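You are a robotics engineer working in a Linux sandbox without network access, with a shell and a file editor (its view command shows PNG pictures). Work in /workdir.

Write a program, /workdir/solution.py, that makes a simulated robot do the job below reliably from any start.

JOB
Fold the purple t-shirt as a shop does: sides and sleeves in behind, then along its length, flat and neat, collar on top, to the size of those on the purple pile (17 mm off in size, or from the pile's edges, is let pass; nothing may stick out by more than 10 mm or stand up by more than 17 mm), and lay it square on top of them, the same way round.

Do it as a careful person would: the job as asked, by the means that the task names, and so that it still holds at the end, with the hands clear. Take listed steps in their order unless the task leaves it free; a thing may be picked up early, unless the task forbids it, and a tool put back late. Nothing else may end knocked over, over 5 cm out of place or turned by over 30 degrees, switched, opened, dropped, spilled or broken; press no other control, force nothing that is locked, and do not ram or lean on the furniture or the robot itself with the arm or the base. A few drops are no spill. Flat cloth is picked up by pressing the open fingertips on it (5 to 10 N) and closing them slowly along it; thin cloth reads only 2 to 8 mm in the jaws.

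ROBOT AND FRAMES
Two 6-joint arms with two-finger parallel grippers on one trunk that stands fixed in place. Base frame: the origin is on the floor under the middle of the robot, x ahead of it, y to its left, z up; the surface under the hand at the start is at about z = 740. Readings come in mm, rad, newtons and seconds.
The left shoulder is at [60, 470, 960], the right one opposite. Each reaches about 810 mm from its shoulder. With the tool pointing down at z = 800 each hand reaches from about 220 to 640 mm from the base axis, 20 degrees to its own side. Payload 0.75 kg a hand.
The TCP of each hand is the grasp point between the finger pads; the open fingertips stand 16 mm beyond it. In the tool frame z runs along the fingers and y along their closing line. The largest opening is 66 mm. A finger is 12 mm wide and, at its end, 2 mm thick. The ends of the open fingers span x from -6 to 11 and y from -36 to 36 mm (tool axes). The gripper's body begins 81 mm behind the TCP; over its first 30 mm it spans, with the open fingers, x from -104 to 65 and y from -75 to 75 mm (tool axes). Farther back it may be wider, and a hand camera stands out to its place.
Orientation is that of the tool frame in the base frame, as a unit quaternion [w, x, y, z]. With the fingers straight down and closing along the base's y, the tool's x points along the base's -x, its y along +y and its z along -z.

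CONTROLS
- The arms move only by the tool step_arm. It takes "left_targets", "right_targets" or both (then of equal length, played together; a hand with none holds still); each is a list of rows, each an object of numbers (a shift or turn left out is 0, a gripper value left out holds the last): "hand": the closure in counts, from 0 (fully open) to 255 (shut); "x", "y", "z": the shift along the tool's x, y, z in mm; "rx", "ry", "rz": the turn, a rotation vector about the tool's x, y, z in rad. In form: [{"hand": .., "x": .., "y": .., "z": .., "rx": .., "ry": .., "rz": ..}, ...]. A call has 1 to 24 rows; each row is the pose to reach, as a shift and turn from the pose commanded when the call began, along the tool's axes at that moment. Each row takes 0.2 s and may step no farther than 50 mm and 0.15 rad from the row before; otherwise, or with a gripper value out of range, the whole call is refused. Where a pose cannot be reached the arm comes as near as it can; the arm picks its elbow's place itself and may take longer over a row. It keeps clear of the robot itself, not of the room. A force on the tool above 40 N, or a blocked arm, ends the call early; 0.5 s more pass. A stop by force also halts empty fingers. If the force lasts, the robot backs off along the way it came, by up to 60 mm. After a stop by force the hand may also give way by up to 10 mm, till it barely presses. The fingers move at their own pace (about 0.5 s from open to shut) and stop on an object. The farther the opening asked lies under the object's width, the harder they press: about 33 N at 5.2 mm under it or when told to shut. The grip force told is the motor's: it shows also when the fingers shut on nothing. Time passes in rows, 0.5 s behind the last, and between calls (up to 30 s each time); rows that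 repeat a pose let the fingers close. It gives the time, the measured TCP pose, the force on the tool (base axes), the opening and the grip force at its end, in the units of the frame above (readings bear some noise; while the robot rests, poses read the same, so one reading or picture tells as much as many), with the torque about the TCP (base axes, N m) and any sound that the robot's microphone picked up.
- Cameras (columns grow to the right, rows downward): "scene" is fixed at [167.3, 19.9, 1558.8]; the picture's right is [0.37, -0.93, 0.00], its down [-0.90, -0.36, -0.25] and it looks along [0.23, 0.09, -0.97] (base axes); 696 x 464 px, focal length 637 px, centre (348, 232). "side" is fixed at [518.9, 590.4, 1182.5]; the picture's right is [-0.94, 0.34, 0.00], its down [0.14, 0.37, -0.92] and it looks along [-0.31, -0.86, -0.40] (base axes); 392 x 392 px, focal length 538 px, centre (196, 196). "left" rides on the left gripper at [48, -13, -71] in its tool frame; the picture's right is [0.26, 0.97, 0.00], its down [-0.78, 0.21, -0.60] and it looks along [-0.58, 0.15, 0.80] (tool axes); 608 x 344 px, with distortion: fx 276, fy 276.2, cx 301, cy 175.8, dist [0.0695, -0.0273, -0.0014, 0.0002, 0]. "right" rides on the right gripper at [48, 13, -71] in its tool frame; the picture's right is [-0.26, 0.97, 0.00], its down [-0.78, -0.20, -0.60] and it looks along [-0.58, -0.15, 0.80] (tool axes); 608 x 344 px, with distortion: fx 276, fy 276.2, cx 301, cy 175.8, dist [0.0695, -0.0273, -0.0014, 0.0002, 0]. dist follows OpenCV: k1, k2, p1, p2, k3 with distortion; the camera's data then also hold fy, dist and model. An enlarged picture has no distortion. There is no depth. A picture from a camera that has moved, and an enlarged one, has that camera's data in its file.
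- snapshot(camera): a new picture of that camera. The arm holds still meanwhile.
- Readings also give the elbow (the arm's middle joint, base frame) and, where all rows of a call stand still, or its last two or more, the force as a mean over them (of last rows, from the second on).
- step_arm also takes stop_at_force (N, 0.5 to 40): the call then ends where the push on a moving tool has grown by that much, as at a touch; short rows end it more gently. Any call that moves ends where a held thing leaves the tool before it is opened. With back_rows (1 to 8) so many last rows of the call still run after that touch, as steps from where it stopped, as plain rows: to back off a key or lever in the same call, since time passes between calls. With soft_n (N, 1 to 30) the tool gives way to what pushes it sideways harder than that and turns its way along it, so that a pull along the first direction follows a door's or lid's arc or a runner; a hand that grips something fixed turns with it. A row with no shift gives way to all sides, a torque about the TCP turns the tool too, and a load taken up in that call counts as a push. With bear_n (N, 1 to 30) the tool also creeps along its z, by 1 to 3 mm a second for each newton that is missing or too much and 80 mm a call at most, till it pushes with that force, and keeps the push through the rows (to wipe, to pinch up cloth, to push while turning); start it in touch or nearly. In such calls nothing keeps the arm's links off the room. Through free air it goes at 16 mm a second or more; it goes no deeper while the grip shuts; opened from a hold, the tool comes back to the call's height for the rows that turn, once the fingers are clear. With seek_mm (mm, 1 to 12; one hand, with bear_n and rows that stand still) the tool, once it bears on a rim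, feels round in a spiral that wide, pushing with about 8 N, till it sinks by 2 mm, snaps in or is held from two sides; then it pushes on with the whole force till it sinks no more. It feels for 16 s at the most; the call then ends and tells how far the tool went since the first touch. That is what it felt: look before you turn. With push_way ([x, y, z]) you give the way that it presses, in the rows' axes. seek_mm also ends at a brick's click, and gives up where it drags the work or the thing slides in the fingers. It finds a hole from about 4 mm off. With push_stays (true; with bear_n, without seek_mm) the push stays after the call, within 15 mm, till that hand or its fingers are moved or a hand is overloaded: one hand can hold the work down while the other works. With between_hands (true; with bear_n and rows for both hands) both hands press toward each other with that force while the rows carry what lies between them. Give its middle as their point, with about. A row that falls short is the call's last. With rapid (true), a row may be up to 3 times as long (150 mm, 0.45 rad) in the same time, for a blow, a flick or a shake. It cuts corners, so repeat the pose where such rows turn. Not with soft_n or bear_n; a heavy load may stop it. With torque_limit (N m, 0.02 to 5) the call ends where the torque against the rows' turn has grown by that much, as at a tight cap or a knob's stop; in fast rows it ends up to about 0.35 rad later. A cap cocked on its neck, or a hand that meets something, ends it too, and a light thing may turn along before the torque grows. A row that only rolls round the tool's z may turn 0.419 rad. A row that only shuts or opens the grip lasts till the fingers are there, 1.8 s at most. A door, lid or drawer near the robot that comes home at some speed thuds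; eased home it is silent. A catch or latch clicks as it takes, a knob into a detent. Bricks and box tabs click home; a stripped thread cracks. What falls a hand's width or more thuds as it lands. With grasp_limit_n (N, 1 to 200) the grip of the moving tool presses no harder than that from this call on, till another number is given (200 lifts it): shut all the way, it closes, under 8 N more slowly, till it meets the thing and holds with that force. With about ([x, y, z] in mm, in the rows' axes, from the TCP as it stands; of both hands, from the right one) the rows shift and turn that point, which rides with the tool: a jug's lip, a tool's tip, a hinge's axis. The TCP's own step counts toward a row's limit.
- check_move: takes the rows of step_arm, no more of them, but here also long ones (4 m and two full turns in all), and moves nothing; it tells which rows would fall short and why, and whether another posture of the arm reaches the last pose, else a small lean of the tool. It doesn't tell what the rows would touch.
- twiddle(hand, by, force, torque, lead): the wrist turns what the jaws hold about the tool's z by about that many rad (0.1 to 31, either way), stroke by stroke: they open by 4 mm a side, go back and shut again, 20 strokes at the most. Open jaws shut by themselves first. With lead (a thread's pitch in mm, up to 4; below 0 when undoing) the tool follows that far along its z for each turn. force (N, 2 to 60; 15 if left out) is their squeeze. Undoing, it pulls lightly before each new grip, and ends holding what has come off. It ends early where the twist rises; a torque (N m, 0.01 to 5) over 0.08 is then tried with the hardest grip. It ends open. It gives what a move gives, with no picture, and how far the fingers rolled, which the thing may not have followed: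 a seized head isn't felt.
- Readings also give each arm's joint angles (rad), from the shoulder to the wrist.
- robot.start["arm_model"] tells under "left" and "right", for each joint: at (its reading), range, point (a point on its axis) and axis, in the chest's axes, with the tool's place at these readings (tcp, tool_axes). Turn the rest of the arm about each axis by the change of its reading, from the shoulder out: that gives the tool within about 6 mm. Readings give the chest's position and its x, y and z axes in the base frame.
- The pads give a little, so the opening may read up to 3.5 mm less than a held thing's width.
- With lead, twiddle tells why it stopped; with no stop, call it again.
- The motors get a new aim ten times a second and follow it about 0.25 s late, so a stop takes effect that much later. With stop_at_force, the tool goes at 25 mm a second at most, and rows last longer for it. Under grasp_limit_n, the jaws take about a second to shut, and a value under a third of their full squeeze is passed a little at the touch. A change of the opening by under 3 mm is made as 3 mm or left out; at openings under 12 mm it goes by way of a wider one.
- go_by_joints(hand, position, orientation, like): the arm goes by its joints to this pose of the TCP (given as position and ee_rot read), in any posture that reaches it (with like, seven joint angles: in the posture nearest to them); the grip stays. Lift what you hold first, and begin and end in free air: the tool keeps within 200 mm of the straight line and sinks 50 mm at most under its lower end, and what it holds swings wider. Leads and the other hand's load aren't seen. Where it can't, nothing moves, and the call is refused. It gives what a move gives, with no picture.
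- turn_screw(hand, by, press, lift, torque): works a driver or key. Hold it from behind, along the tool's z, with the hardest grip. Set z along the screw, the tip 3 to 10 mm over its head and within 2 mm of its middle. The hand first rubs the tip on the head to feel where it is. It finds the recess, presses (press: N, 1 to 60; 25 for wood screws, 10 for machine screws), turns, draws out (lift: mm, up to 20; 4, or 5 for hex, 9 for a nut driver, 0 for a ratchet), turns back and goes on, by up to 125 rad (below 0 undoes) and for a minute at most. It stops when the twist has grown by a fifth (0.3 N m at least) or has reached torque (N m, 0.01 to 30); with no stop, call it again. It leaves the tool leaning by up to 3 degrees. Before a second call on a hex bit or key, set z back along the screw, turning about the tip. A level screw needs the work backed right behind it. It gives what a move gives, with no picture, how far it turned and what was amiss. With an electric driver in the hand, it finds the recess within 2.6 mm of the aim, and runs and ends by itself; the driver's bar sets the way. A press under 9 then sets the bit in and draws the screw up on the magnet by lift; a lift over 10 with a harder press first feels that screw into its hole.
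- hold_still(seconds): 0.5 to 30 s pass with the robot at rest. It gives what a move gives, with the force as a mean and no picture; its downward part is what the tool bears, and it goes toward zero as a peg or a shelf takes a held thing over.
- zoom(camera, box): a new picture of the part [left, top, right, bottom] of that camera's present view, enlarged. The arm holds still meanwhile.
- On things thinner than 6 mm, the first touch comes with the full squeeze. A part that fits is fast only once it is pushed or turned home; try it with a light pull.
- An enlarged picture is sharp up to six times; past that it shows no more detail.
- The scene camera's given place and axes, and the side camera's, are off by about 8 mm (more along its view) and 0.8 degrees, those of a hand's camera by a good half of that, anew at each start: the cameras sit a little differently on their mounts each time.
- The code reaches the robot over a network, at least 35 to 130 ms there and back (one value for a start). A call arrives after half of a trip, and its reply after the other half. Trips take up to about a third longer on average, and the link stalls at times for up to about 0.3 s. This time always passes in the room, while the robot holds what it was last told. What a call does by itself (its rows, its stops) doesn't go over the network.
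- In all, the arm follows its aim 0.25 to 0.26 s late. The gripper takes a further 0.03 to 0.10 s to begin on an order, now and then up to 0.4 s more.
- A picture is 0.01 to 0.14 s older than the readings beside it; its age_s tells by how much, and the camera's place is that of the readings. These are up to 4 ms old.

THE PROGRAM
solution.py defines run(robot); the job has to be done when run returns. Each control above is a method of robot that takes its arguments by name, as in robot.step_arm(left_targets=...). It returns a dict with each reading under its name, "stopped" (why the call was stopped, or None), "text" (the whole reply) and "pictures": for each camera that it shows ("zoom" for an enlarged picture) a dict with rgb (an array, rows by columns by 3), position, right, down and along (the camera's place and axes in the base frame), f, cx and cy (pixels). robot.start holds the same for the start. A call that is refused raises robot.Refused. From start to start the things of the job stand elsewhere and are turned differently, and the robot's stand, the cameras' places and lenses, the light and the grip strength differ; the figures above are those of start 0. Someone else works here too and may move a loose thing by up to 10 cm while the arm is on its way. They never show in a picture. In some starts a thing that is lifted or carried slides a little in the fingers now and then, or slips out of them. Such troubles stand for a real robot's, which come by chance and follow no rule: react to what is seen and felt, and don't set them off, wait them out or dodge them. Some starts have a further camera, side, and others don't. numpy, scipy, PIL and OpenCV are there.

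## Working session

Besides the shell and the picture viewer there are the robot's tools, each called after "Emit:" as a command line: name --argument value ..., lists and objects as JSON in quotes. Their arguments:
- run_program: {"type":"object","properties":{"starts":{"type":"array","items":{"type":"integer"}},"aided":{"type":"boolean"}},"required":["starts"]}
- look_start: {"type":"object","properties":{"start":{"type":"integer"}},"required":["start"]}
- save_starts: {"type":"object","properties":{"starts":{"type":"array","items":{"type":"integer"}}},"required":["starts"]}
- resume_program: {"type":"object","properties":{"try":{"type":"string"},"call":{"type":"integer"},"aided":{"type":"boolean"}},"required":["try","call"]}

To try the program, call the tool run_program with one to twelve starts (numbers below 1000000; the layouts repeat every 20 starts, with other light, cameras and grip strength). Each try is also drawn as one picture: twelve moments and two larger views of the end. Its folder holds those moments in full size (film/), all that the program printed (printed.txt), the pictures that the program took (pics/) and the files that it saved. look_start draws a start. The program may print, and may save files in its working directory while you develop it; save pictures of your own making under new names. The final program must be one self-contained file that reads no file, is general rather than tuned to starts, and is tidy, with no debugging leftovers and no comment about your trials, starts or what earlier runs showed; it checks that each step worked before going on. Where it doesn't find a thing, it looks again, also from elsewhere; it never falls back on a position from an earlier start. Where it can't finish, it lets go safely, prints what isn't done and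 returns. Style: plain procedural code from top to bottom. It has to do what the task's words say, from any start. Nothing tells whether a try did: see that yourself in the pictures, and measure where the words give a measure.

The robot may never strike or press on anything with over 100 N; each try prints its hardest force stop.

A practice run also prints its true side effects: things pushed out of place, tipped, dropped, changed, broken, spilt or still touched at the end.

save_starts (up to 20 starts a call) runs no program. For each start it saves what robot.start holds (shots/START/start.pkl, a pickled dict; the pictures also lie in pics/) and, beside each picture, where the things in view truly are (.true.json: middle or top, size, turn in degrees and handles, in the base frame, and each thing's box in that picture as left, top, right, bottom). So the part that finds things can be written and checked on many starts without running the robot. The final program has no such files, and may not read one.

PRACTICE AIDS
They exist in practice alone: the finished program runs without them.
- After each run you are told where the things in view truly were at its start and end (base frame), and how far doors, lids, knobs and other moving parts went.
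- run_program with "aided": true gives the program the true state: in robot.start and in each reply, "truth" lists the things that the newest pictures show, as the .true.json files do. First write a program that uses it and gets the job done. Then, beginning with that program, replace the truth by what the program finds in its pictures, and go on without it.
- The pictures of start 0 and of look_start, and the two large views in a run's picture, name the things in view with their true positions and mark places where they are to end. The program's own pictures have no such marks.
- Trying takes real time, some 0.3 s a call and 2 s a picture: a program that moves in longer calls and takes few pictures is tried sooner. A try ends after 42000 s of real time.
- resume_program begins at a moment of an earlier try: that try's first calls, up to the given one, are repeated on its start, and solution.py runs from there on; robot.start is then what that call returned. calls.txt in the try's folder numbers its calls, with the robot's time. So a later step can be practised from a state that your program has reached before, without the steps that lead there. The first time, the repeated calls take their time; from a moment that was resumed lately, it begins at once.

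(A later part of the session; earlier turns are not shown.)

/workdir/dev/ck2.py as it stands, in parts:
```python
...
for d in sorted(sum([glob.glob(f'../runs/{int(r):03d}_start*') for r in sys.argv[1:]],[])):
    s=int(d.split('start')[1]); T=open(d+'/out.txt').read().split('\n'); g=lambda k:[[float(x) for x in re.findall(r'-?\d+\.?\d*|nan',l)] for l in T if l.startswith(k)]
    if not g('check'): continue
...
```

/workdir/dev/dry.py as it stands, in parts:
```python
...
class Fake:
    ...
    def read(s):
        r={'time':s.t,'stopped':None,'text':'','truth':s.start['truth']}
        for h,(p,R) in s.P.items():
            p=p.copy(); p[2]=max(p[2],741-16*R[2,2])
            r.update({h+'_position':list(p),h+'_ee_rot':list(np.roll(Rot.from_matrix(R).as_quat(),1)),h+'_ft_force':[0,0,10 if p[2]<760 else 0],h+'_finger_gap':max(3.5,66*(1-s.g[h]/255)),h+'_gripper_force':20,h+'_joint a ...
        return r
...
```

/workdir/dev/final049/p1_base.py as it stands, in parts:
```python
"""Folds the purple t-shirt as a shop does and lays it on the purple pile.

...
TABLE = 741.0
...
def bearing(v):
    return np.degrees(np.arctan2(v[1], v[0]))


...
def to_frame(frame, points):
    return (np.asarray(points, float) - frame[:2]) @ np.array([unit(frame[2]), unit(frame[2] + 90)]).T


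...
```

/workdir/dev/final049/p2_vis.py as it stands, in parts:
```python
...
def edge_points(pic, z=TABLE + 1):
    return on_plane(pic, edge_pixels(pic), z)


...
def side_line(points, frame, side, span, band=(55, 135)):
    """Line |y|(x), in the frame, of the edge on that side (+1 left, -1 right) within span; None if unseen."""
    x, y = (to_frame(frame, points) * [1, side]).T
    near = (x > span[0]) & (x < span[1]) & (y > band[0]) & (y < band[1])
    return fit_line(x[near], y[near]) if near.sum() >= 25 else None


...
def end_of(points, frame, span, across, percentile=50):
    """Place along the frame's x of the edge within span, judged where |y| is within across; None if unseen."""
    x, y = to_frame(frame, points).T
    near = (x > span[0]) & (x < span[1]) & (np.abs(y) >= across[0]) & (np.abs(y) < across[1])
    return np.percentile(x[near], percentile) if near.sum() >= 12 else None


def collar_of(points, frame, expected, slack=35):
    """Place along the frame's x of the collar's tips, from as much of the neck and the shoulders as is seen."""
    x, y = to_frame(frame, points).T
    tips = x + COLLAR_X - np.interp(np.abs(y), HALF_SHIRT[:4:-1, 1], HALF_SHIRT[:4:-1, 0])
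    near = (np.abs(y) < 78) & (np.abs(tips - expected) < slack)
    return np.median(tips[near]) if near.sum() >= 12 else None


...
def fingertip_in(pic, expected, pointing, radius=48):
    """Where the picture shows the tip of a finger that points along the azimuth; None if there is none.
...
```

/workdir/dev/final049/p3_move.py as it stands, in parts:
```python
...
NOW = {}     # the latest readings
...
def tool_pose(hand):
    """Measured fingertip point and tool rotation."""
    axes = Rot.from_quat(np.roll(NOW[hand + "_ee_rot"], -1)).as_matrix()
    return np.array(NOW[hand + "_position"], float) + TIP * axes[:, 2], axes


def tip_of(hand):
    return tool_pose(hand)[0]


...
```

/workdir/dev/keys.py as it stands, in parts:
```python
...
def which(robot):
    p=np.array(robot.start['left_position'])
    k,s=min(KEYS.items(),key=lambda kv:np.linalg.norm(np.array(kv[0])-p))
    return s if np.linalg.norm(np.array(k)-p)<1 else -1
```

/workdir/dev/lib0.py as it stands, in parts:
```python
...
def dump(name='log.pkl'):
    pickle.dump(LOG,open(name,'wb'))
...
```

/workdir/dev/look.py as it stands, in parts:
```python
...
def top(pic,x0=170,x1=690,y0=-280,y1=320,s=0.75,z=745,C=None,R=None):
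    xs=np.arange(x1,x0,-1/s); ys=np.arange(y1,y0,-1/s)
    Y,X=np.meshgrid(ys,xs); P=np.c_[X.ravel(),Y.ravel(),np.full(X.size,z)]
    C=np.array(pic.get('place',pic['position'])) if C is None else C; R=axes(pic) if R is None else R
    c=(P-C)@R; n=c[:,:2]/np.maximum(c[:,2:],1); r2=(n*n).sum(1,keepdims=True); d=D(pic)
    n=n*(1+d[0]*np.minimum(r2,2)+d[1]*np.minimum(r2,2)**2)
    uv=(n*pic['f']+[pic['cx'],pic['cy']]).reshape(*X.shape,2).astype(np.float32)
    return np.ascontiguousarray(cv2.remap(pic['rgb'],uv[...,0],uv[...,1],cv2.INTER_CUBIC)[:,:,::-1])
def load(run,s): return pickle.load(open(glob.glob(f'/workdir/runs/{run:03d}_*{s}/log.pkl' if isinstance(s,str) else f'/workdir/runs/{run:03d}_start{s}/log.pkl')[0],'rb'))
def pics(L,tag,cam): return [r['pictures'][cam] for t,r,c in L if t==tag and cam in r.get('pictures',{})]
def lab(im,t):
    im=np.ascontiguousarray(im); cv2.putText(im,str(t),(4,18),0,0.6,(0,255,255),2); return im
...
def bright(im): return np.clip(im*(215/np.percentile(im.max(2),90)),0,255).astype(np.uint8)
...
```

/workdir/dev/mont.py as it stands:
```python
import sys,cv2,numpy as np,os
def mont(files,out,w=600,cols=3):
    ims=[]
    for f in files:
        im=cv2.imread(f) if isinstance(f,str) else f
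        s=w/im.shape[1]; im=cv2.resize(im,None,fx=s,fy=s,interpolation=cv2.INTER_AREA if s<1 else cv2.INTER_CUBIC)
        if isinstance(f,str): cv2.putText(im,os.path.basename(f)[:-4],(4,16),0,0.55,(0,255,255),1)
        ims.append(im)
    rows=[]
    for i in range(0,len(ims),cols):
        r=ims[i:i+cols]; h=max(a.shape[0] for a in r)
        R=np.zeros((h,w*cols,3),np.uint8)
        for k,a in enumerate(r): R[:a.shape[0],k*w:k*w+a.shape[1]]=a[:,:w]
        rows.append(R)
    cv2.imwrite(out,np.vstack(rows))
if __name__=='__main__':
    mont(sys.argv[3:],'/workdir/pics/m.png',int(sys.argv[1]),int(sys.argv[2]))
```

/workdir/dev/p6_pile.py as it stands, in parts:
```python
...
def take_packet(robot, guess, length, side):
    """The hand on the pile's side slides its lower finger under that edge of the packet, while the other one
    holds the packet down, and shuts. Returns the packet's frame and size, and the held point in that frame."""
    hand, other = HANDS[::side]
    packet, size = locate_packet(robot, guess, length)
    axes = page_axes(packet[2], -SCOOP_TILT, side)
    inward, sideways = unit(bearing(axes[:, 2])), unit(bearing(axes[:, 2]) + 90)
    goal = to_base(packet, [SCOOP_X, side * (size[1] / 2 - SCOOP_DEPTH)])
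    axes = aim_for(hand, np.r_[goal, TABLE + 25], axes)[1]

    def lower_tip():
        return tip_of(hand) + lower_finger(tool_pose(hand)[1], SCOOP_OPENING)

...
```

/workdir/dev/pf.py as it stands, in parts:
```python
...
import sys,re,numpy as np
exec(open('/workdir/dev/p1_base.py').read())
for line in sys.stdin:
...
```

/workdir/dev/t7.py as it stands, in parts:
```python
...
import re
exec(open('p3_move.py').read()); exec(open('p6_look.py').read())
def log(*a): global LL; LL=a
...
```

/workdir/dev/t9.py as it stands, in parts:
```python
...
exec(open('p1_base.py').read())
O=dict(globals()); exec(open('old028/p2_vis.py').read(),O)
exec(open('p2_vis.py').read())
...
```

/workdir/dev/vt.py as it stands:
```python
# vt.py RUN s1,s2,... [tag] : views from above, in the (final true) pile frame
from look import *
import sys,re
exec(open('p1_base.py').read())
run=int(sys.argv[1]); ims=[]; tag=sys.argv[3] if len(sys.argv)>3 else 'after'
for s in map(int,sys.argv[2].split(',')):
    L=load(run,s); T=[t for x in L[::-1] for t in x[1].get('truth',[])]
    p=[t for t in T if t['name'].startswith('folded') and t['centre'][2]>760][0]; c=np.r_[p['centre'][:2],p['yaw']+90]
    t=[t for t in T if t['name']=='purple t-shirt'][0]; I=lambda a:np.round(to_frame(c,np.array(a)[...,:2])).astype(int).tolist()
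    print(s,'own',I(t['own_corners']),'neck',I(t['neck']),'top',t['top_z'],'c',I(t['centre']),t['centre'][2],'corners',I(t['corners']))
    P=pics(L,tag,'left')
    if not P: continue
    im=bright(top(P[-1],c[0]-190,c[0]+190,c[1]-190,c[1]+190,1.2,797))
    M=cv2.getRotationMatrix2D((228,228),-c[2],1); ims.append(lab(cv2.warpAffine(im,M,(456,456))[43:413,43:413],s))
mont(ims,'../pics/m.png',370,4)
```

```bash
cd /workdir/dev; python3 vt.py 55 402,403,406,409,412,413,414,415,416,417,418,419 after; for s in 402 417 418; do echo == $s; grep -n "^packet\|^error\|^scoop\|^held\|#scooped\|#under\|#laid\|#out\|#before\|#after\|^check\|^pile\|^again\|^fit\|turn_onto\|take_packet" ../runs/055_start$s/out.txt | cut -c1-250 | tail -26; done
```

```text
402 own [[77, 13], [48, -54], [41, 22], [27, -93]] neck [105, -37] top 809.0 c [-16, -33] 792.0 corners [[102, 54], [-113, 54], [-125, -106], [91, -113]]
403 own [[77, 40], [48, -28], [39, 41], [18, -58]] neck [101, -2] top 812.0 c [-17, 0] 792.0 corners [[-108, 94], [-127, -70], [86, -100], [103, 86]]
406 own [[89, 59], [64, -34], [35, 41], [35, -58]] neck [102, -1] top 813.0 c [-12, -7] 793.0 corners [[-111, 71], [-113, -90], [95, -100], [88, 93]]
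409 own [[89, 45], [62, -25], [44, 45], [30, -50]] neck [107, -2] top 811.0 c [-9, -4] 792.0 corners [[101, 89], [-94, 84], [-112, -90], [96, -100]]
412 own [[87, 67], [45, -51], [49, 46], [34, -65]] neck [107, 8] top 810.0 c [-8, -6] 793.0 corners [[-108, 80], [-110, -83], [106, -93], [96, 94]]
413 own [[91, 48], [73, -30], [55, 52], [38, -48]] neck [118, 12] top 808.0 c [-2, 1] 792.0 corners [[-99, 89], [-106, -85], [108, -87], [107, 100]]
414 own [[69, 29], [70, -27], [58, 49], [38, -54]] neck [111, 14] top 810.0 c [-5, -2] 793.0 corners [[106, 95], [-111, 85], [-103, -84], [108, -84]]
415 own [[97, 40], [81, -32], [60, 46], [70, -13]] neck [121, -2] top 810.0 c [10, -3] 793.0 corners [[119, 92], [-86, 85], [-96, -84], [113, -98]]
416 own [[96, 58], [71, -9], [35, 57], [31, -62]] neck [102, 3] top 811.0 c [-9, -4] 793.0 corners [[91, 90], [-108, 73], [-109, -81], [100, -88]]
417 own [[100, -44], [73, -116], [38, -41], [7, -121]] neck [92, -109] top 811.0 c [-16, -85] 777.0 corners [[-98, 10], [-124, -145], [70, -187], [98, -20]]
418 own [[74, 40], [61, -16], [37, 50], [31, -35]] neck [103, 18] top 817.0 c [-15, 14] 792.0 corners [[99, 107], [-114, 99], [-112, -66], [79, -88]]
419 own [[76, 40], [61, -26], [42, 58], [29, -53]] neck [104, 4] top 811.0 c [-14, 0] 793.0 corners [[97, 94], [-110, 89], [-120, -80], [97, -83]]
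== 402
20:pile [464.0, 494.5, 24.0] [220.6, 178.3] 6.0
103:held [21.4, 37.5] [16.3, -39.4] [3.9, 7.1] [-5.6, -4.6]
115:packet [399.4, 4.9, -7.6] [236.8, 176.7]
123:again [465.7, 494.6, 24.2] [221.2, 177.5]
126:packet [396.2, 4.9, -7.1] [242.8, 175.7]
127:  t=137.6 turn_onto_pile>take_packet | l [403.4, 104.7, 786.1] e=[-0.5, -1.9, 0.9] F=[-6, 3, 6] g=55.9
128:  t=139.0 turn_onto_pile>take_packet | l [403.6, 105.4, 777.5] e=[-0.2, -1.2, 17.3] F=[1, 1, -1] g=55.1 TOUCH
129:error [23.3, 12.9] [404.1, 119.4, 752.1] 0.0
130:  t=142.5 turn_onto_pile>take_packet | r [403.7, -25.2, 751.7] e=[0.6, -4.0, 4.7] F=[-4, -5, 6] g=40.0
131:  t=143.9 turn_onto_pile>take_packet | l [428.4, 94.9, 781.3] e=[-1.5, -2.5, 3.7] F=[-8, 4, 6] g=55.9
132:  t=148.1 turn_onto_pile>take_packet | l [437.6, 43.6, 778.8] e=[3.3, 0.1, -2.7] F=[9, -3, -4] g=55.9
133:  t=148.9 take_packet>make_up | l [437.8, 43.9, 778.7] e=[7.4, 2.2, -2.8] F=[11, -4, -7] g=55.5
134:scoop [-1.6, 4.1] 753.4
135:#under own [[464.0, -15.0], [450.0, 17.0], [428.0, -56.0], [437.0, 60.0]] neck [507.0, -5.0, 742.0] top 790.0 c [383.0, 11.0, 752.0] corners [[294.0, 109.0], [273.0, -53.0], [489.0, -94.0], [504.0, 85.0]]
136:  t=150.8 turn_onto_pile>take_packet | l [434.7, 48.8, 775.8] e=[-3.9, -7.3, 1.0] F=[4, -4, -1] g=8.9
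137:held [11.2, 40.6] [242.8, 175.7] 8.9
138:  t=153.6 take_packet>withdraw | r [278.6, -310.1, 949.7] e=[-1.4, -0.1, -0.3] F=[8, 6, 1] g=65.9
139:#scooped own [[466.0, -10.0], [451.0, 21.0], [429.0, -52.0], [437.0, 58.0]] neck [507.0, 0.0, 742.0] top 794.0 c [385.0, 14.0, 755.0] corners [[300.0, 113.0], [274.0, -48.0], [491.0, -89.0], [523.0, 55.0]]
140:  t=157.3 with_retries>turn_onto_pile | l [469.9, 453.0, 799.3] e=[-1.1, -1.7, 2.7] F=[-11, 6, 6] g=8.5
141:#laid top [838.0] pile [455.0, 488.0, 771.0, -69.0]
142:  t=158.5 turn_onto_pile>draw_out | l [468.5, 455.2, 796.7] e=[-1.2, -3.6, -7.9] F=[12, -6, -7] g=22.6
143:  t=160.9 turn_onto_pile>draw_out | l [493.6, 369.3, 850.2] e=[-4.8, 1.1, -14.3] F=[3, -2, -8] g=21.8
144:#out top [813.0] pile [455.0, 488.0, 771.0, -69.0]
147:#before top [813.0] pile [455.0, 488.0, 771.0, -69.0]
183:#after top [809.0] pile [456.0, 488.0, 771.0, -69.0]
187:check [0.3, -6.2, 14.1, 29.5]
== 417
20:pile [301.8, 504.5, -3.7] [218.9, 177.7] 6.0
93:held [20.2, 36.5] [18.7, -37.7] [-8.0, 2.0] [-3.6, -4.0]
105:packet [381.4, 6.9, -0.3] [230.2, 177.9]
113:again [301.3, 504.2, -3.9] [218.4, 177.3]
116:packet [380.2, 6.9, -0.4] [232.7, 177.7]
117:  t=134.3 turn_onto_pile>take_packet | l [374.6, 107.3, 787.6] e=[-0.1, -1.0, 3.3] F=[-4, 4, 7] g=55.9
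118:  t=135.9 turn_onto_pile>take_packet | l [374.5, 107.4, 765.3] e=[-0.1, -0.8, 6.0] F=[-5, 6, 11] g=55.6
119:error [-9.4, 0.2] [374.9, 123.1, 740.9] 0.0
120:  t=139.4 turn_onto_pile>take_packet | r [391.1, -14.8, 753.9] e=[1.1, 3.4, 6.9] F=[-2, -2, 5] g=40.0
121:  t=140.8 turn_onto_pile>take_packet | l [382.5, 97.6, 765.5] e=[12.5, 11.6, 6.2] F=[-7, 16, 16] g=55.4
122:  t=145.0 turn_onto_pile>take_packet | l [385.3, 34.0, 765.9] e=[4.7, 1.0, 2.7] F=[4, -2, -1] g=55.6
123:  t=145.8 take_packet>make_up | l [385.5, 34.2, 765.9] e=[9.5, 3.2, 2.6] F=[7, -2, -2] g=55.4
124:scoop [-1.2, 4.9] 741.5
125:#under own [[461.0, -7.0], [452.0, 16.0], [411.0, -47.0], [399.0, 36.0]] neck [477.0, 11.0, 742.0] top 785.0 c [364.0, 7.0, 752.0] corners [[460.0, 100.0], [268.0, 95.0], [270.0, -76.0], [470.0, -81.0]]
126:  t=147.7 turn_onto_pile>take_packet | l [383.4, 42.5, 762.6] e=[-2.6, -5.5, 0.7] F=[2, -5, 0] g=9.4
127:held [12.4, 43.6] [232.7, 177.7] 9.4
128:  t=150.6 take_packet>withdraw | r [281.5, -306.3, 950.5] e=[1.5, 3.7, 0.5] F=[8, 5, 2] g=66.0
129:#scooped own [[464.0, -1.0], [452.0, 26.0], [412.0, -40.0], [402.0, 47.0]] neck [478.0, 18.0, 742.0] top 796.0 c [368.0, 15.0, 756.0] corners [[487.0, 74.0], [277.0, 105.0], [272.0, -66.0], [471.0, -74.0]]
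130:  t=154.5 with_retries>turn_onto_pile | l [314.3, 455.4, 808.1] e=[2.1, -2.1, 3.4] F=[-3, 5, 5] g=8.3
131:  t=155.3 turn_onto_pile>make_up | l [312.8, 454.6, 800.8] e=[2.0, -2.7, 3.6] F=[-3, 3, 6] g=8.3
132:#laid top [843.0] pile [306.0, 505.0, 771.0, -95.0]
133:  t=156.5 turn_onto_pile>draw_out | l [311.5, 457.0, 802.6] e=[0.3, -4.3, -2.6] F=[4, -5, -10] g=19.5
134:  t=159.4 turn_onto_pile>draw_out | l [285.5, 371.4, 864.9] e=[-0.3, 1.6, -0.3] F=[1, -2, -9] g=21.8
135:#out top [875.0] pile [306.0, 505.0, 771.0, -95.0]
138:#before top [813.0] pile [306.0, 505.0, 771.0, -95.0]
174:#after top [811.0] pile [305.0, 506.0, 771.0, -94.0]
== 418
106:packet [383.0, 30.8, -0.8] [231.3, 190.1]
114:again [467.1, 501.2, 11.8] [225.4, 181.8]
117:packet [379.8, 30.5, -0.3] [237.2, 189.7]
118:  t=129.1 turn_onto_pile>take_packet | l [373.6, 137.8, 786.6] e=[-0.5, 1.1, 3.2] F=[-6, 4, 6] g=55.9
119:  t=130.7 turn_onto_pile>take_packet | l [373.3, 137.2, 761.2] e=[-0.8, 0.4, 2.7] F=[-7, 4, 7] g=55.9
120:  t=131.8 turn_onto_pile>take_packet | l [373.3, 137.9, 759.6] e=[-0.8, 1.2, 26.1] F=[-2, 2, 1] g=55.1 TOUCH
121:error [-20.9, -4.2] [373.4, 154.7, 736.0] 0.0
122:  t=135.4 turn_onto_pile>take_packet | r [390.6, 8.9, 754.2] e=[0.9, 3.5, 7.2] F=[1, 2, 5] g=39.6
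123:  t=136.8 turn_onto_pile>take_packet | l [358.9, 108.2, 760.6] e=[-0.1, 0.1, 1.0] F=[-6, 5, 5] g=55.9
124:  t=140.9 turn_onto_pile>take_packet | l [372.8, 54.3, 765.0] e=[3.1, -0.9, 1.4] F=[5, -3, -2] g=55.9
125:  t=141.7 take_packet>make_up | l [369.4, 56.5, 762.3] e=[3.9, -0.5, -1.3] F=[6, -5, -5] g=55.9
126:scoop [-0.4, 0.7] 738.8
127:#under own [[438.0, 23.0], [451.0, 59.0], [413.0, -12.0], [407.0, 77.0]] neck [480.0, 28.0, 742.0] top 787.0 c [362.0, 30.0, 751.0] corners [[462.0, 128.0], [269.0, 122.0], [262.0, -52.0], [469.0, -70.0]]
128:  t=143.6 turn_onto_pile>take_packet | l [369.3, 65.8, 759.8] e=[-0.9, -5.8, 1.5] F=[3, -6, 0] g=7.8
129:held [10.2, 47.6] [237.2, 189.7] 7.8
130:  t=146.3 take_packet>withdraw | r [277.7, -304.0, 949.9] e=[-2.3, 6.0, -0.1] F=[8, 5, 0] g=65.9
131:#scooped own [[440.0, 24.0], [452.0, 65.0], [414.0, -9.0], [412.0, 78.0]] neck [479.0, 29.0, 742.0] top 796.0 c [364.0, 34.0, 755.0] corners [[460.0, 134.0], [276.0, 129.0], [262.0, -46.0], [468.0, -69.0]]
132:  t=150.1 with_retries>turn_onto_pile | l [485.2, 455.7, 803.6] e=[-4.9, -4.1, 1.3] F=[-11, 5, 6] g=7.8
133:  t=150.9 turn_onto_pile>make_up | l [490.4, 456.3, 801.0] e=[-4.7, -6.8, -0.0] F=[-12, 4, 6] g=7.8
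134:#laid top [849.0] pile [470.0, 495.0, 771.0, -74.0]
135:  t=152.0 turn_onto_pile>draw_out | l [491.4, 462.1, 799.8] e=[-3.1, -5.0, -9.2] F=[13, -8, -9] g=21.8
136:  t=154.4 turn_onto_pile>draw_out | l [487.4, 375.2, 856.4] e=[-3.0, 3.0, -12.6] F=[1, 0, -8] g=21.8
137:#out top [829.0] pile [470.0, 495.0, 771.0, -74.0]
140:#before top [829.0] pile [470.0, 495.0, 771.0, -74.0]
176:#after top [817.0] pile [470.0, 495.0, 771.0, -74.0]
180:check [0.2, 4.3, -2.3, 7.6]
```

View /workdir/pics/m.png

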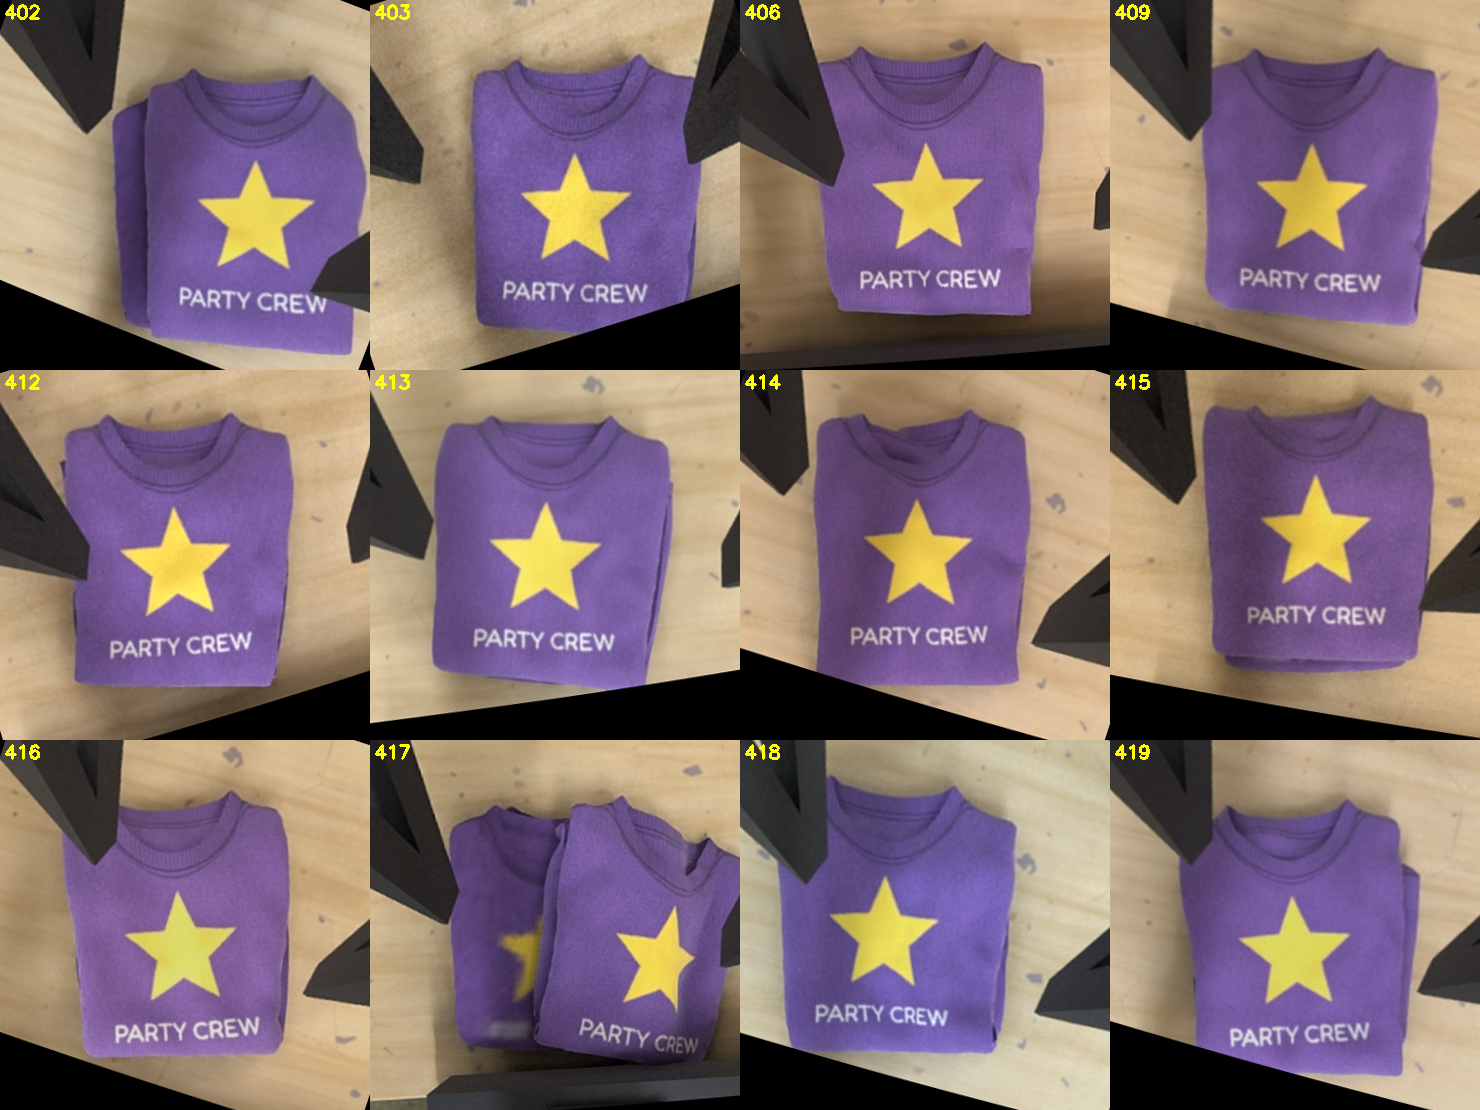

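```bash
cd /workdir/dev; for s in 402 403 406 409 412 413 414 415 416 417 418 419; do echo == $s $(grep "^pile" ../runs/055_start$s/out.txt | tail -1) $(grep "^packet" ../runs/055_start$s/out.txt | tail -1) $(grep "^error\|^held" ../runs/055_start$s/out.txt | tail -2) $(grep "#laid\|#out" ../runs/055_start$s/out.txt | cut -c1-18) $(grep "draw_out" ../runs/055_start$s/out.txt | head -1| sed 's/.*e=/e=/'); done; python3 - <<'EOF'
from look import *
ims=[]
for s in (402,403,406,409,412,413,414,415,416,417,418,419):
    L=load(55,s); p=pics(L,'scooped','scene')[0]; q=pics(L,'packet','scene')[-1]
    ims.append(lab(bright(top(q,245,535,-125,165,1.0,750)),s)); ims.append(bright(top(p,245,535,-125,165,1.0,750)))
mont(ims,'../pics/m.png',290,6)
EOF
```

```text
== 402 pile [464.0, 494.5, 24.0] [220.6, 178.3] 6.0 packet [396.2, 4.9, -7.1] [242.8, 175.7] error [23.3, 12.9] [404.1, 119.4, 752.1] 0.0 held [11.2, 40.6] [242.8, 175.7] 8.9 #laid top [838.0] #out top [813.0] p e=[-1.2, -3.6, -7.9] F=[12, -6, -7] g=22.6
== 403 pile [366.7, 425.6, -16.0] [223.3, 180.3] 6.0 packet [395.6, 8.2, -2.3] [247.3, 179.6] error [28.1, 10.8] [395.2, 126.8, 752.9] 0.0 held [11.8, 43.5] [247.3, 179.6] 7.7 #laid top [847.0] #out top [817.0] p e=[2.4, -2.6, -4.6] F=[4, -6, -11] g=21.8
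== 406 pile [316.2, 399.4, -2.9] [218.8, 175.8] 6.0 packet [381.6, 8.8, -0.2] [234.7, 180.0] error [-10.9, -1.2] [374.6, 125.4, 739.8] 0.0 held [11.3, 42.0] [234.7, 180.0] 9.4 #laid top [833.0] #out top [817.0] p e=[0.0, -3.0, -4.3] F=[5, -7, -10] g=22.1
== 409 pile [362.2, 525.7, 16.5] [222.4, 179.2] 6.0 packet [384.0, 18.7, -0.8] [236.7, 182.6] error [-0.6, 7.0] [379.0, 139.1, 741.2] 0.0 held [11.9, 43.3] [236.7, 182.6] 7.5 #laid top [833.0] #out top [816.0] p e=[-0.3, -2.8, -6.3] F=[7, -4, -10] g=22.3
== 412 pile [359.3, 433.5, -16.8] [221.3, 177.3] 6.0 packet [378.2, 2.1, 1.6] [238.5, 178.0] error [-16.6, -3.9] [369.7, 118.4, 738.8] 0.0 held [9.9, 42.7] [238.5, 178.0] 7.8 #laid top [834.0] #out top [815.0] p e=[-1.8, -1.4, -4.8] F=[3, -6, -8] g=21.5
== 413 pile [398.6, 450.6, -8.5] [225.6, 181.3] 6.0 packet [381.6, 15.7, 1.2] [241.2, 183.2] error [-13.8, -5.2] [372.9, 136.7, 741.8] 0.0 held [12.0, 46.6] [241.2, 183.2] 7.0 #laid top [835.0] #out top [818.0] p e=[0.3, -2.2, -5.4] F=[6, -5, -10] g=21.8
== 414 pile [469.8, 500.3, 18.5] [223.6, 179.1] 6.0 packet [386.9, 5.2, 3.9] [246.5, 173.8] error [-14.7, -5.2] [372.1, 118.9, 739.4] 0.0 held [14.0, 42.3] [246.5, 173.8] 7.4 #laid top [831.0] #out top [818.0] p e=[-2.6, -3.8, -11.2] F=[10, -5, -6] g=22.3
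== 415 pile [386.2, 495.4, 11.7] [223.8, 180.0] 6.0 packet [374.0, 0.7, -0.2] [241.7, 179.2] error [-11.4, 13.0] [368.6, 118.5, 737.5] 0.0 held [17.1, 48.9] [241.7, 179.2] 5.7 #laid top [829.0] #out top [820.0] p e=[-0.6, -2.8, -7.9] F=[10, -7, -10] g=21.8
== 416 pile [378.3, 403.5, 18.9] [216.0, 173.1] 6.0 packet [375.5, 5.9, -1.1] [231.1, 174.5] error [-2.2, -4.5] [372.2, 121.7, 745.2] 0.0 held [15.1, 37.5] [231.1, 174.5] 8.0 #laid top [838.0] #out top [816.0] p e=[1.4, -0.9, -9.7] F=[10, -7, -10] g=21.7
== 417 pile [301.8, 504.5, -3.7] [218.9, 177.7] 6.0 packet [380.2, 6.9, -0.4] [232.7, 177.7] error [-9.4, 0.2] [374.9, 123.1, 740.9] 0.0 held [12.4, 43.6] [232.7, 177.7] 9.4 #laid top [843.0] #out top [875.0] p e=[0.3, -4.3, -2.6] F=[4, -5, -10] g=19.5
== 418 pile [467.9, 501.2, 12.0] [224.8, 181.2] 6.0 packet [379.8, 30.5, -0.3] [237.2, 189.7] error [-20.9, -4.2] [373.4, 154.7, 736.0] 0.0 held [10.2, 47.6] [237.2, 189.7] 7.8 #laid top [849.0] #out top [829.0] p e=[-3.1, -5.0, -9.2] F=[13, -8, -9] g=21.8
== 419 pile [467.5, 440.8, 17.4] [221.5, 178.0] 6.0 packet [386.2, 19.3, -1.8] [241.1, 176.3] error [7.3, 0.3] [384.6, 135.7, 747.9] 0.0 held [12.8, 40.7] [241.1, 176.3] 8.1 #laid top [839.0] #out top [815.0] p e=[-1.6, -2.2, -10.3] F=[16, -10, -8] g=22.0
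```

View /workdir/pics/m.png

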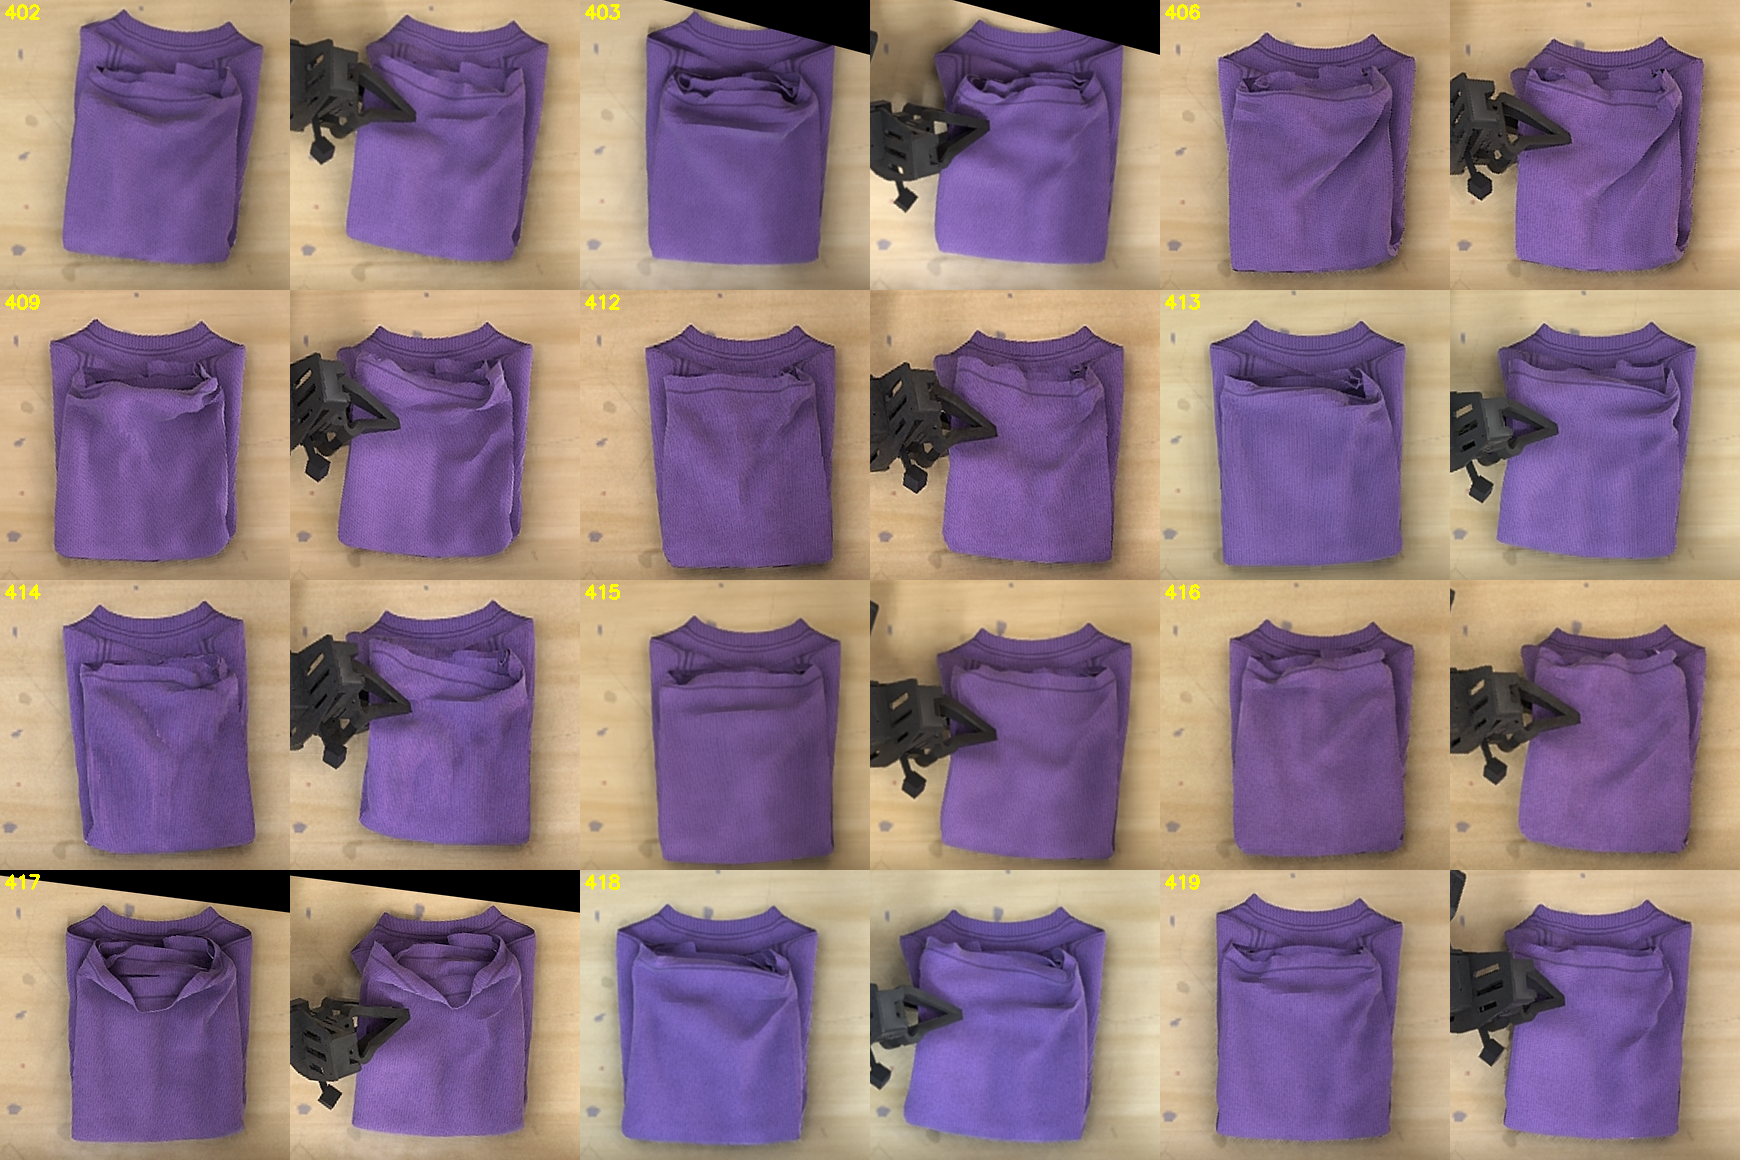

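```bash
cd /workdir/dev && cat > hx.py <<'EOF'
from look import *
import re,glob,os
for f in ('p1_base.py','p2_vis.py','p3_move.py','p6_look.py','p6_pile.py'): exec(''.join(l for l in open(f) if not l.rstrip().endswith('#D')))
rows=[]; ims=[]
for run in (39,48,55):
  for d in sorted(glob.glob(f'../runs/{run:03d}_start*')):
    s=int(d.split('start')[1]); txt=open(d+'/out.txt').read(); L=load(run,s)
    g=lambda k:[[float(x) for x in re.findall(r'-?\d+\.?\d*|nan',l)] for l in txt.split('\n') if l.startswith(k)]
    if not pics(L,'scooped','scene'): continue
    pk=g('packet')[-1]; packet=np.array(pk[:3]); size=np.array(pk[3:5]); held=np.array(g('held')[-1][:2]); err=g('error')[-1]
    i=[k for k,x in enumerate(L) if x[0]=='scooped'][-1]; pic=pics(L,'scooped','scene')[-1]
    r=[x[1] for x in L[:i] if 'left_position' in x[1]][-1]; NOW.update(r)
    tip=tip_of('left'); z=tip[2]+TABLE+1-err[4]+5
    inward=bearing(tool_pose('left')[1][:,2])
    seen=fingertip_in(pic,np.r_[tip[:2]-err[:2],z],inward,36)
    pts=edge_points(pic,TABLE+8)
    fold=end_of(pts,packet,(-150,-90),(0,65),50); col=collar_of(pts,packet,size[0]/2); far=side_line(pts,packet,-1,(-85,70))
    p0=pics(L,'locate_packet','scene')[-1]; q=edge_points(p0,TABLE+8)
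    fold0=end_of(q,packet,(-150,-90),(0,65),50); far0=side_line(q,packet,-1,(-85,70))
    T=[t for x in L[::-1] for t in x[1].get('truth',[])]
    p=[t for t in T if t['name'].startswith('folded') and t['centre'][2]>760][0]; c=np.r_[p['centre'][:2],p['yaw']+90]
    t=[t for t in T if t['name']=='purple t-shirt'][0]; C=to_frame(c,np.array(t['corners'])[:,:2]); cc=to_frame(c,t['centre'][:2])
    xs=np.sort(C[:,0]); cre=xs[:2].mean(); ys=np.sort(C[:,1])
    if seen is None: print(s,'unseen'); continue
    h=to_frame(packet,seen); hx=h[0]-(fold-fold0); hy=h[1]+np.polyval(far,0)-np.polyval(far0,0)
    pe=to_frame(c,g('pile')[-1][:2])
    rows.append([s,held[0],hx,held[1],hy,cc[0],cc[1],cre+size[0]/2,xs.mean(),ys.mean(),pe[0],pe[1],np.degrees(far[0]-far0[0]),size[0]])
    print(s,'held',held.round(0),'seen',np.round([hx,hy]),'shift',np.round([fold-fold0,np.polyval(far,0)-np.polyval(far0,0)]),'c',cc.round(0),'corners mid',np.round([xs.mean(),ys.mean()]),'crease',round(cre),'pile err',pe.round(0),'L',size[0])
pickle.dump(np.array(rows),open('/tmp/hx.pkl','wb'))
EOF
python3 hx.py
```

```text
200 held [15. 52.] seen [13. 42.] shift [ 2. -0.] c [-5.  5.] corners mid [-5.  7.] crease -104 pile err [-3.  5.] L 227.4
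202 held [12. 49.] seen [15. 40.] shift [ 4. -5.] c [ -9. -20.] corners mid [ -7. -15.] crease -108 pile err [ 16. -11.] L 240.6
203 held [12. 43.] seen [14. 33.] shift [ 3. -2.] c [ -27. -104.] corners mid [ -19. -100.] crease -115 pile err [ -2. -87.] L 236.3
204 held [11. 49.] seen [10. 38.] shift [1. 1.] c [-2. -3.] corners mid [-3. -6.] crease -94 pile err [-2. -5.] L 220.5
206 held [14. 45.] seen [13. 33.] shift [ 4. -3.] c [-18. -89.] corners mid [-15. -93.] crease -105 pile err [-11. -80.] L 221.5
207 held [13. 45.] seen [ 5. 36.] shift [ 8. -3.] c [ -1. -12.] corners mid [-3. -7.] crease -101 pile err [6. 3.] L 231.6
209 held [16. 50.] seen [12. 40.] shift [ 3. -0.] c [-4. -2.] corners mid [-3.  0.] crease -101 pile err [2. 4.] L 229.5
211 held [14. 49.] seen [17. 41.] shift [ 4. -3.] c [-7.  3.] corners mid [0. 9.] crease -93 pile err [-1.  6.] L 233.6
213 held [13. 48.] seen [ 9. 32.] shift [ 5. -7.] c [-4. -6.] corners mid [-0. -4.] crease -95 pile err [ 5. -2.] L 225.9
215 held [10. 50.] seen [10. 39.] shift [ 3. -2.] c [-7. -5.] corners mid [-5. -2.] crease -106 pile err [1. 3.] L 237.0
217 held [11. 45.] seen [ 8. 35.] shift [ 6. -3.] c [-15. -77.] corners mid [-16. -75.] crease -108 pile err [ -8. -63.] L 228.5
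202 held [11. 47.] seen [15. 38.] shift [ 2. -3.] c [-13.   3.] corners mid [-6.  5.] crease -113 pile err [18.  1.] L 245.1
203 held [11. 45.] seen [15. 38.] shift [ 3. -0.] c [-21.  -3.] corners mid [-16.  -1.] crease -121 pile err [ 7. 11.] L 244.8
206 held [11. 45.] seen [10. 32.] shift [ 3. -5.] c [-11. -11.] corners mid [-9. -7.] crease -106 pile err [-4. -3.] L 231.7
208 held [ 8. 46.] seen [ 8. 36.] shift [ 5. -5.] c [-10.  -5.] corners mid [-7. -5.] crease -104 pile err [-1. -2.] L 236.3
217 held [13. 41.] seen [12. 33.] shift [ 2. -0.] c [-14.  -1.] corners mid [-9.  4.] crease -109 pile err [-4. -2.] L 236.3
221 held [12. 47.] seen [10. 36.] shift [ 3. -0.] c [-9. -4.] corners mid [-5. -3.] crease -106 pile err [6. 0.] L 237.1
225 held [13. 46.] seen [11. 38.] shift [3. 0.] c [-10.  -2.] corners mid [-7.  0.] crease -109 pile err [3. 1.] L 238.2
230 held [11. 46.] seen [ 9. 37.] shift [ 5. -1.] c [-11.   2.] corners mid [-7.  4.] crease -111 pile err [ 4. 11.] L 240.6
232 held [13. 44.] seen [11. 35.] shift [ 3. -1.] c [ -9. -14.] corners mid [ -9. -10.] crease -110 pile err [  0. -12.] L 231.0
234 held [12. 46.] seen [ 3. 40.] shift [9. 0.] c [-1.  1.] corners mid [1. 4.] crease -100 pile err [ 7. -9.] L 239.3
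236 held [13. 44.] seen [12. 36.] shift [ 4. -0.] c [-9. -6.] corners mid [-8. -5.] crease -110 pile err [ 5. -6.] L 231.6
238 held [ 9. 48.] seen [ 8. 37.] shift [ 4. -3.] c [-8. -1.] corners mid [-7.  0.] crease -107 pile err [  2. -10.] L 234.0
402 held [11. 41.] seen [12. 30.] shift [ 5. -4.] c [-16. -33.] corners mid [-11. -28.] crease -119 pile err [10.  3.] L 242.8
403 held [12. 44.] seen [17. 37.] shift [ 2. -1.] c [-17.  -0.] corners mid [-11.   3.] crease -118 pile err [ 7. 10.] L 247.3
406 held [11. 42.] seen [10. 30.] shift [ 2. -2.] c [-12.  -7.] corners mid [-10.  -6.] crease -112 pile err [-5. -2.] L 234.7
409 held [12. 43.] seen [11. 34.] shift [ 4. -3.] c [-9. -4.] corners mid [-2. -4.] crease -103 pile err [2. 3.] L 236.7
412 held [10. 43.] seen [ 8. 30.] shift [ 5. -4.] c [-8. -6.] corners mid [-4. -0.] crease -109 pile err [ 1. -5.] L 238.5
413 held [12. 47.] seen [ 8. 36.] shift [ 7. -5.] c [-2.  1.] corners mid [2. 4.] crease -103 pile err [10. -1.] L 241.2
414 held [14. 42.] seen [11. 32.] shift [ 8. -5.] c [-5. -2.] corners mid [-0.  3.] crease -107 pile err [ 7. -8.] L 246.5
415 held [17. 49.] seen [ 1. 37.] shift [ 4. -1.] c [10. -3.] corners mid [12. -1.] crease -91 pile err [2. 6.] L 241.7
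416 held [15. 38.] seen [14. 27.] shift [ 4. -0.] c [-9. -4.] corners mid [-7. -2.] crease -109 pile err [ 1. -2.] L 231.1
417 held [12. 44.] seen [10. 31.] shift [ 6. -7.] c [-16. -85.] corners mid [-14. -85.] crease -111 pile err [-3. -2.] L 232.7
418 held [10. 48.] seen [ 8. 37.] shift [ 3. -3.] c [-15.  14.] corners mid [-12.  13.] crease -113 pile err [-0.  7.] L 237.2
419 held [13. 41.] seen [15. 35.] shift [ 3. -0.] c [-14.  -0.] corners mid [-9.  5.] crease -115 pile err [11. -1.] L 241.1
```

```bash
cd /workdir/dev && cat > do.py <<'EOF'
from look import *
import glob,sys
exec(open('p1_base.py').read())
for run in map(int,sys.argv[1:]):
  for d in sorted(glob.glob(f'../runs/{run:03d}_start*')):
    s=int(d.split('start')[1]); L=load(run,s)
    idx=[k for k,x in enumerate(L) if x[0]=='scooped']
    if not idx: continue
    i=idx[-1]
    T=[t for x in L for t in x[1].get('truth',[]) if t['name'].startswith('folded') and t['centre'][2]>760]; c=np.r_[T[0]['centre'][:2],T[0]['yaw']+90]
    o=f'{run} {s} call {i+1}'
    for x in L[i+1:]:
        if x[0]=='before': break
        t=[t for t in x[1].get('truth',[]) if t['name']=='purple t-shirt']; p=[t for t in x[1].get('truth',[]) if t['name'].startswith('folded') and t['centre'][2]>760]
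        if t and 'left_position' in x[1]: o+=f" | {np.round(to_frame(c,t[0]['centre'][:2])).astype(int).tolist()} z{int(t[0]['top_z'])} g{x[1]['left_finger_gap']:.0f}"
    print(o.rsplit('|',1)[0], 'pile',np.round(to_frame(c,T[-1]['centre'][:2])).astype(int).tolist())
EOF
python3 do.py 48 55; ls ../runs/055_start417/film ../runs/055_start402/film
```

```text
48 202 call 118 | [-13, 5] z826 g8 | [-13, 5] z820 g22 | [-12, 5] z817 g22 | [-12, 5] z817 g22  pile [0, 1]
48 203 call 123 | [-21, 1] z836 g8 | [-22, -1] z834 g8 | [-21, 0] z828 g22 | [-21, -3] z817 g22 | [-21, -3] z817 g22  pile [0, 0]
48 206 call 114 | [-14, -6] z844 g8 | [-11, -8] z838 g8 | [-11, -8] z833 g22 | [-11, -11] z816 g22 | [-11, -11] z816 g22  pile [0, 0]
48 208 call 118 | [-9, 2] z832 g6 | [-10, -4] z832 g6 | [-10, -4] z828 g22 | [-10, -5] z817 g22 | [-10, -5] z817 g22  pile [1, -1]
48 217 call 117 | [-13, 4] z852 g7 | [-14, 3] z841 g22 | [-14, 1] z830 g22 | [-14, 1] z830 g22  pile [0, 0]
48 221 call 113 | [-10, -2] z834 g8 | [-10, -3] z827 g22 | [-10, -4] z818 g22 | [-10, -4] z818 g22  pile [0, -1]
48 225 call 115 | [-10, 4] z835 g7 | [-10, 0] z832 g7 | [-11, 0] z822 g22 | [-11, -1] z817 g22 | [-11, -1] z817 g22  pile [0, 0]
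48 230 call 115 | [-11, 2] z826 g8 | [-11, 2] z822 g22 | [-11, 1] z815 g22 | [-11, 1] z815 g22  pile [1, -1]
48 232 call 114 | [-12, -3] z839 g8 | [-11, -4] z836 g8 | [-11, -4] z832 g22 | [-12, -6] z818 g22 | [-12, -6] z818 g22  pile [-2, 8]
48 234 call 116 | [-1, 3] z833 g6 | [-1, 3] z825 g22 | [-1, 3] z823 g22 | [-1, 3] z823 g22  pile [0, 0]
48 236 call 116 | [-11, -3] z839 g8 | [-11, -3] z829 g22 | [-11, -5] z819 g22 | [-11, -5] z819 g22  pile [0, 0]
48 238 call 116 | [-9, -1] z839 g8 | [-10, -1] z832 g22 | [-10, -2] z823 g22 | [-10, -2] z823 g22  pile [0, -1]
55 402 call 123 | [-16, -8] z838 g8 | [-16, -8] z833 g23 | [-16, -33] z813 g22 | [-16, -33] z813 g22  pile [1, 0]
55 403 call 124 | [-15, 7] z848 g8 | [-16, 3] z847 g8 | [-16, 2] z830 g22 | [-17, 1] z817 g22 | [-17, 1] z817 g22  pile [0, 0]
55 406 call 117 | [-13, -3] z840 g9 | [-12, -4] z833 g9 | [-12, -4] z831 g22 | [-12, -7] z817 g22 | [-12, -7] z817 g22  pile [0, 0]
55 409 call 119 | [-9, -1] z833 g7 | [-9, -2] z829 g22 | [-9, -4] z816 g22 | [-9, -4] z816 g22  pile [0, 0]
55 412 call 117 | [-11, -3] z834 g7 | [-10, -3] z832 g22 | [-9, -5] z815 g22 | [-9, -5] z815 g22  pile [0, 0]
55 413 call 115 | [-2, 1] z835 g7 | [-2, 1] z826 g22 | [-2, 0] z818 g22 | [-2, 0] z818 g22  pile [0, -2]
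55 414 call 116 | [-8, 5] z831 g7 | [-6, 1] z831 g7 | [-6, 1] z824 g22 | [-6, 0] z818 g22 | [-6, 0] z818 g22  pile [0, 0]
55 415 call 119 | [8, -1] z829 g6 | [8, -1] z823 g22 | [8, -2] z820 g22 | [8, -2] z820 g22  pile [0, -1]
55 416 call 116 | [-9, -1] z838 g8 | [-9, -2] z835 g22 | [-9, -4] z816 g22 | [-9, -4] z816 g22  pile [1, -1]
55 417 call 120 | [-11, -4] z849 g8 | [-12, -5] z843 g8 | [-13, -5] z834 g20 | [-18, -73] z875 g22 | [-16, -84] z813 g22  pile [-1, 1]
55 418 call 118 | [-14, 0] z850 g8 | [-12, -2] z849 g8 | [-13, -2] z836 g22 | [-12, -4] z829 g22 | [-12, -4] z829 g22  pile [4, -17]
55 419 call 115 | [-14, 3] z839 g8 | [-14, 2] z826 g22 | [-14, 0] z815 g22 | [-14, 0] z815 g22  pile [0, -1]
../runs/055_start402/film:
00_0s.png
01_23s.png
02_32s.png
03_50s.png
04_68s.png
05_84s.png
06_95s.png
07_113s.png
08_139s.png
09_173s.png
10_194s.png
11_217s.png

../runs/055_start417/film:
00_0s.png
01_25s.png
02_33s.png
03_54s.png
04_63s.png
05_86s.png
06_98s.png
07_111s.png
08_131s.png
09_169s.png
10_199s.png
11_218s.png
```

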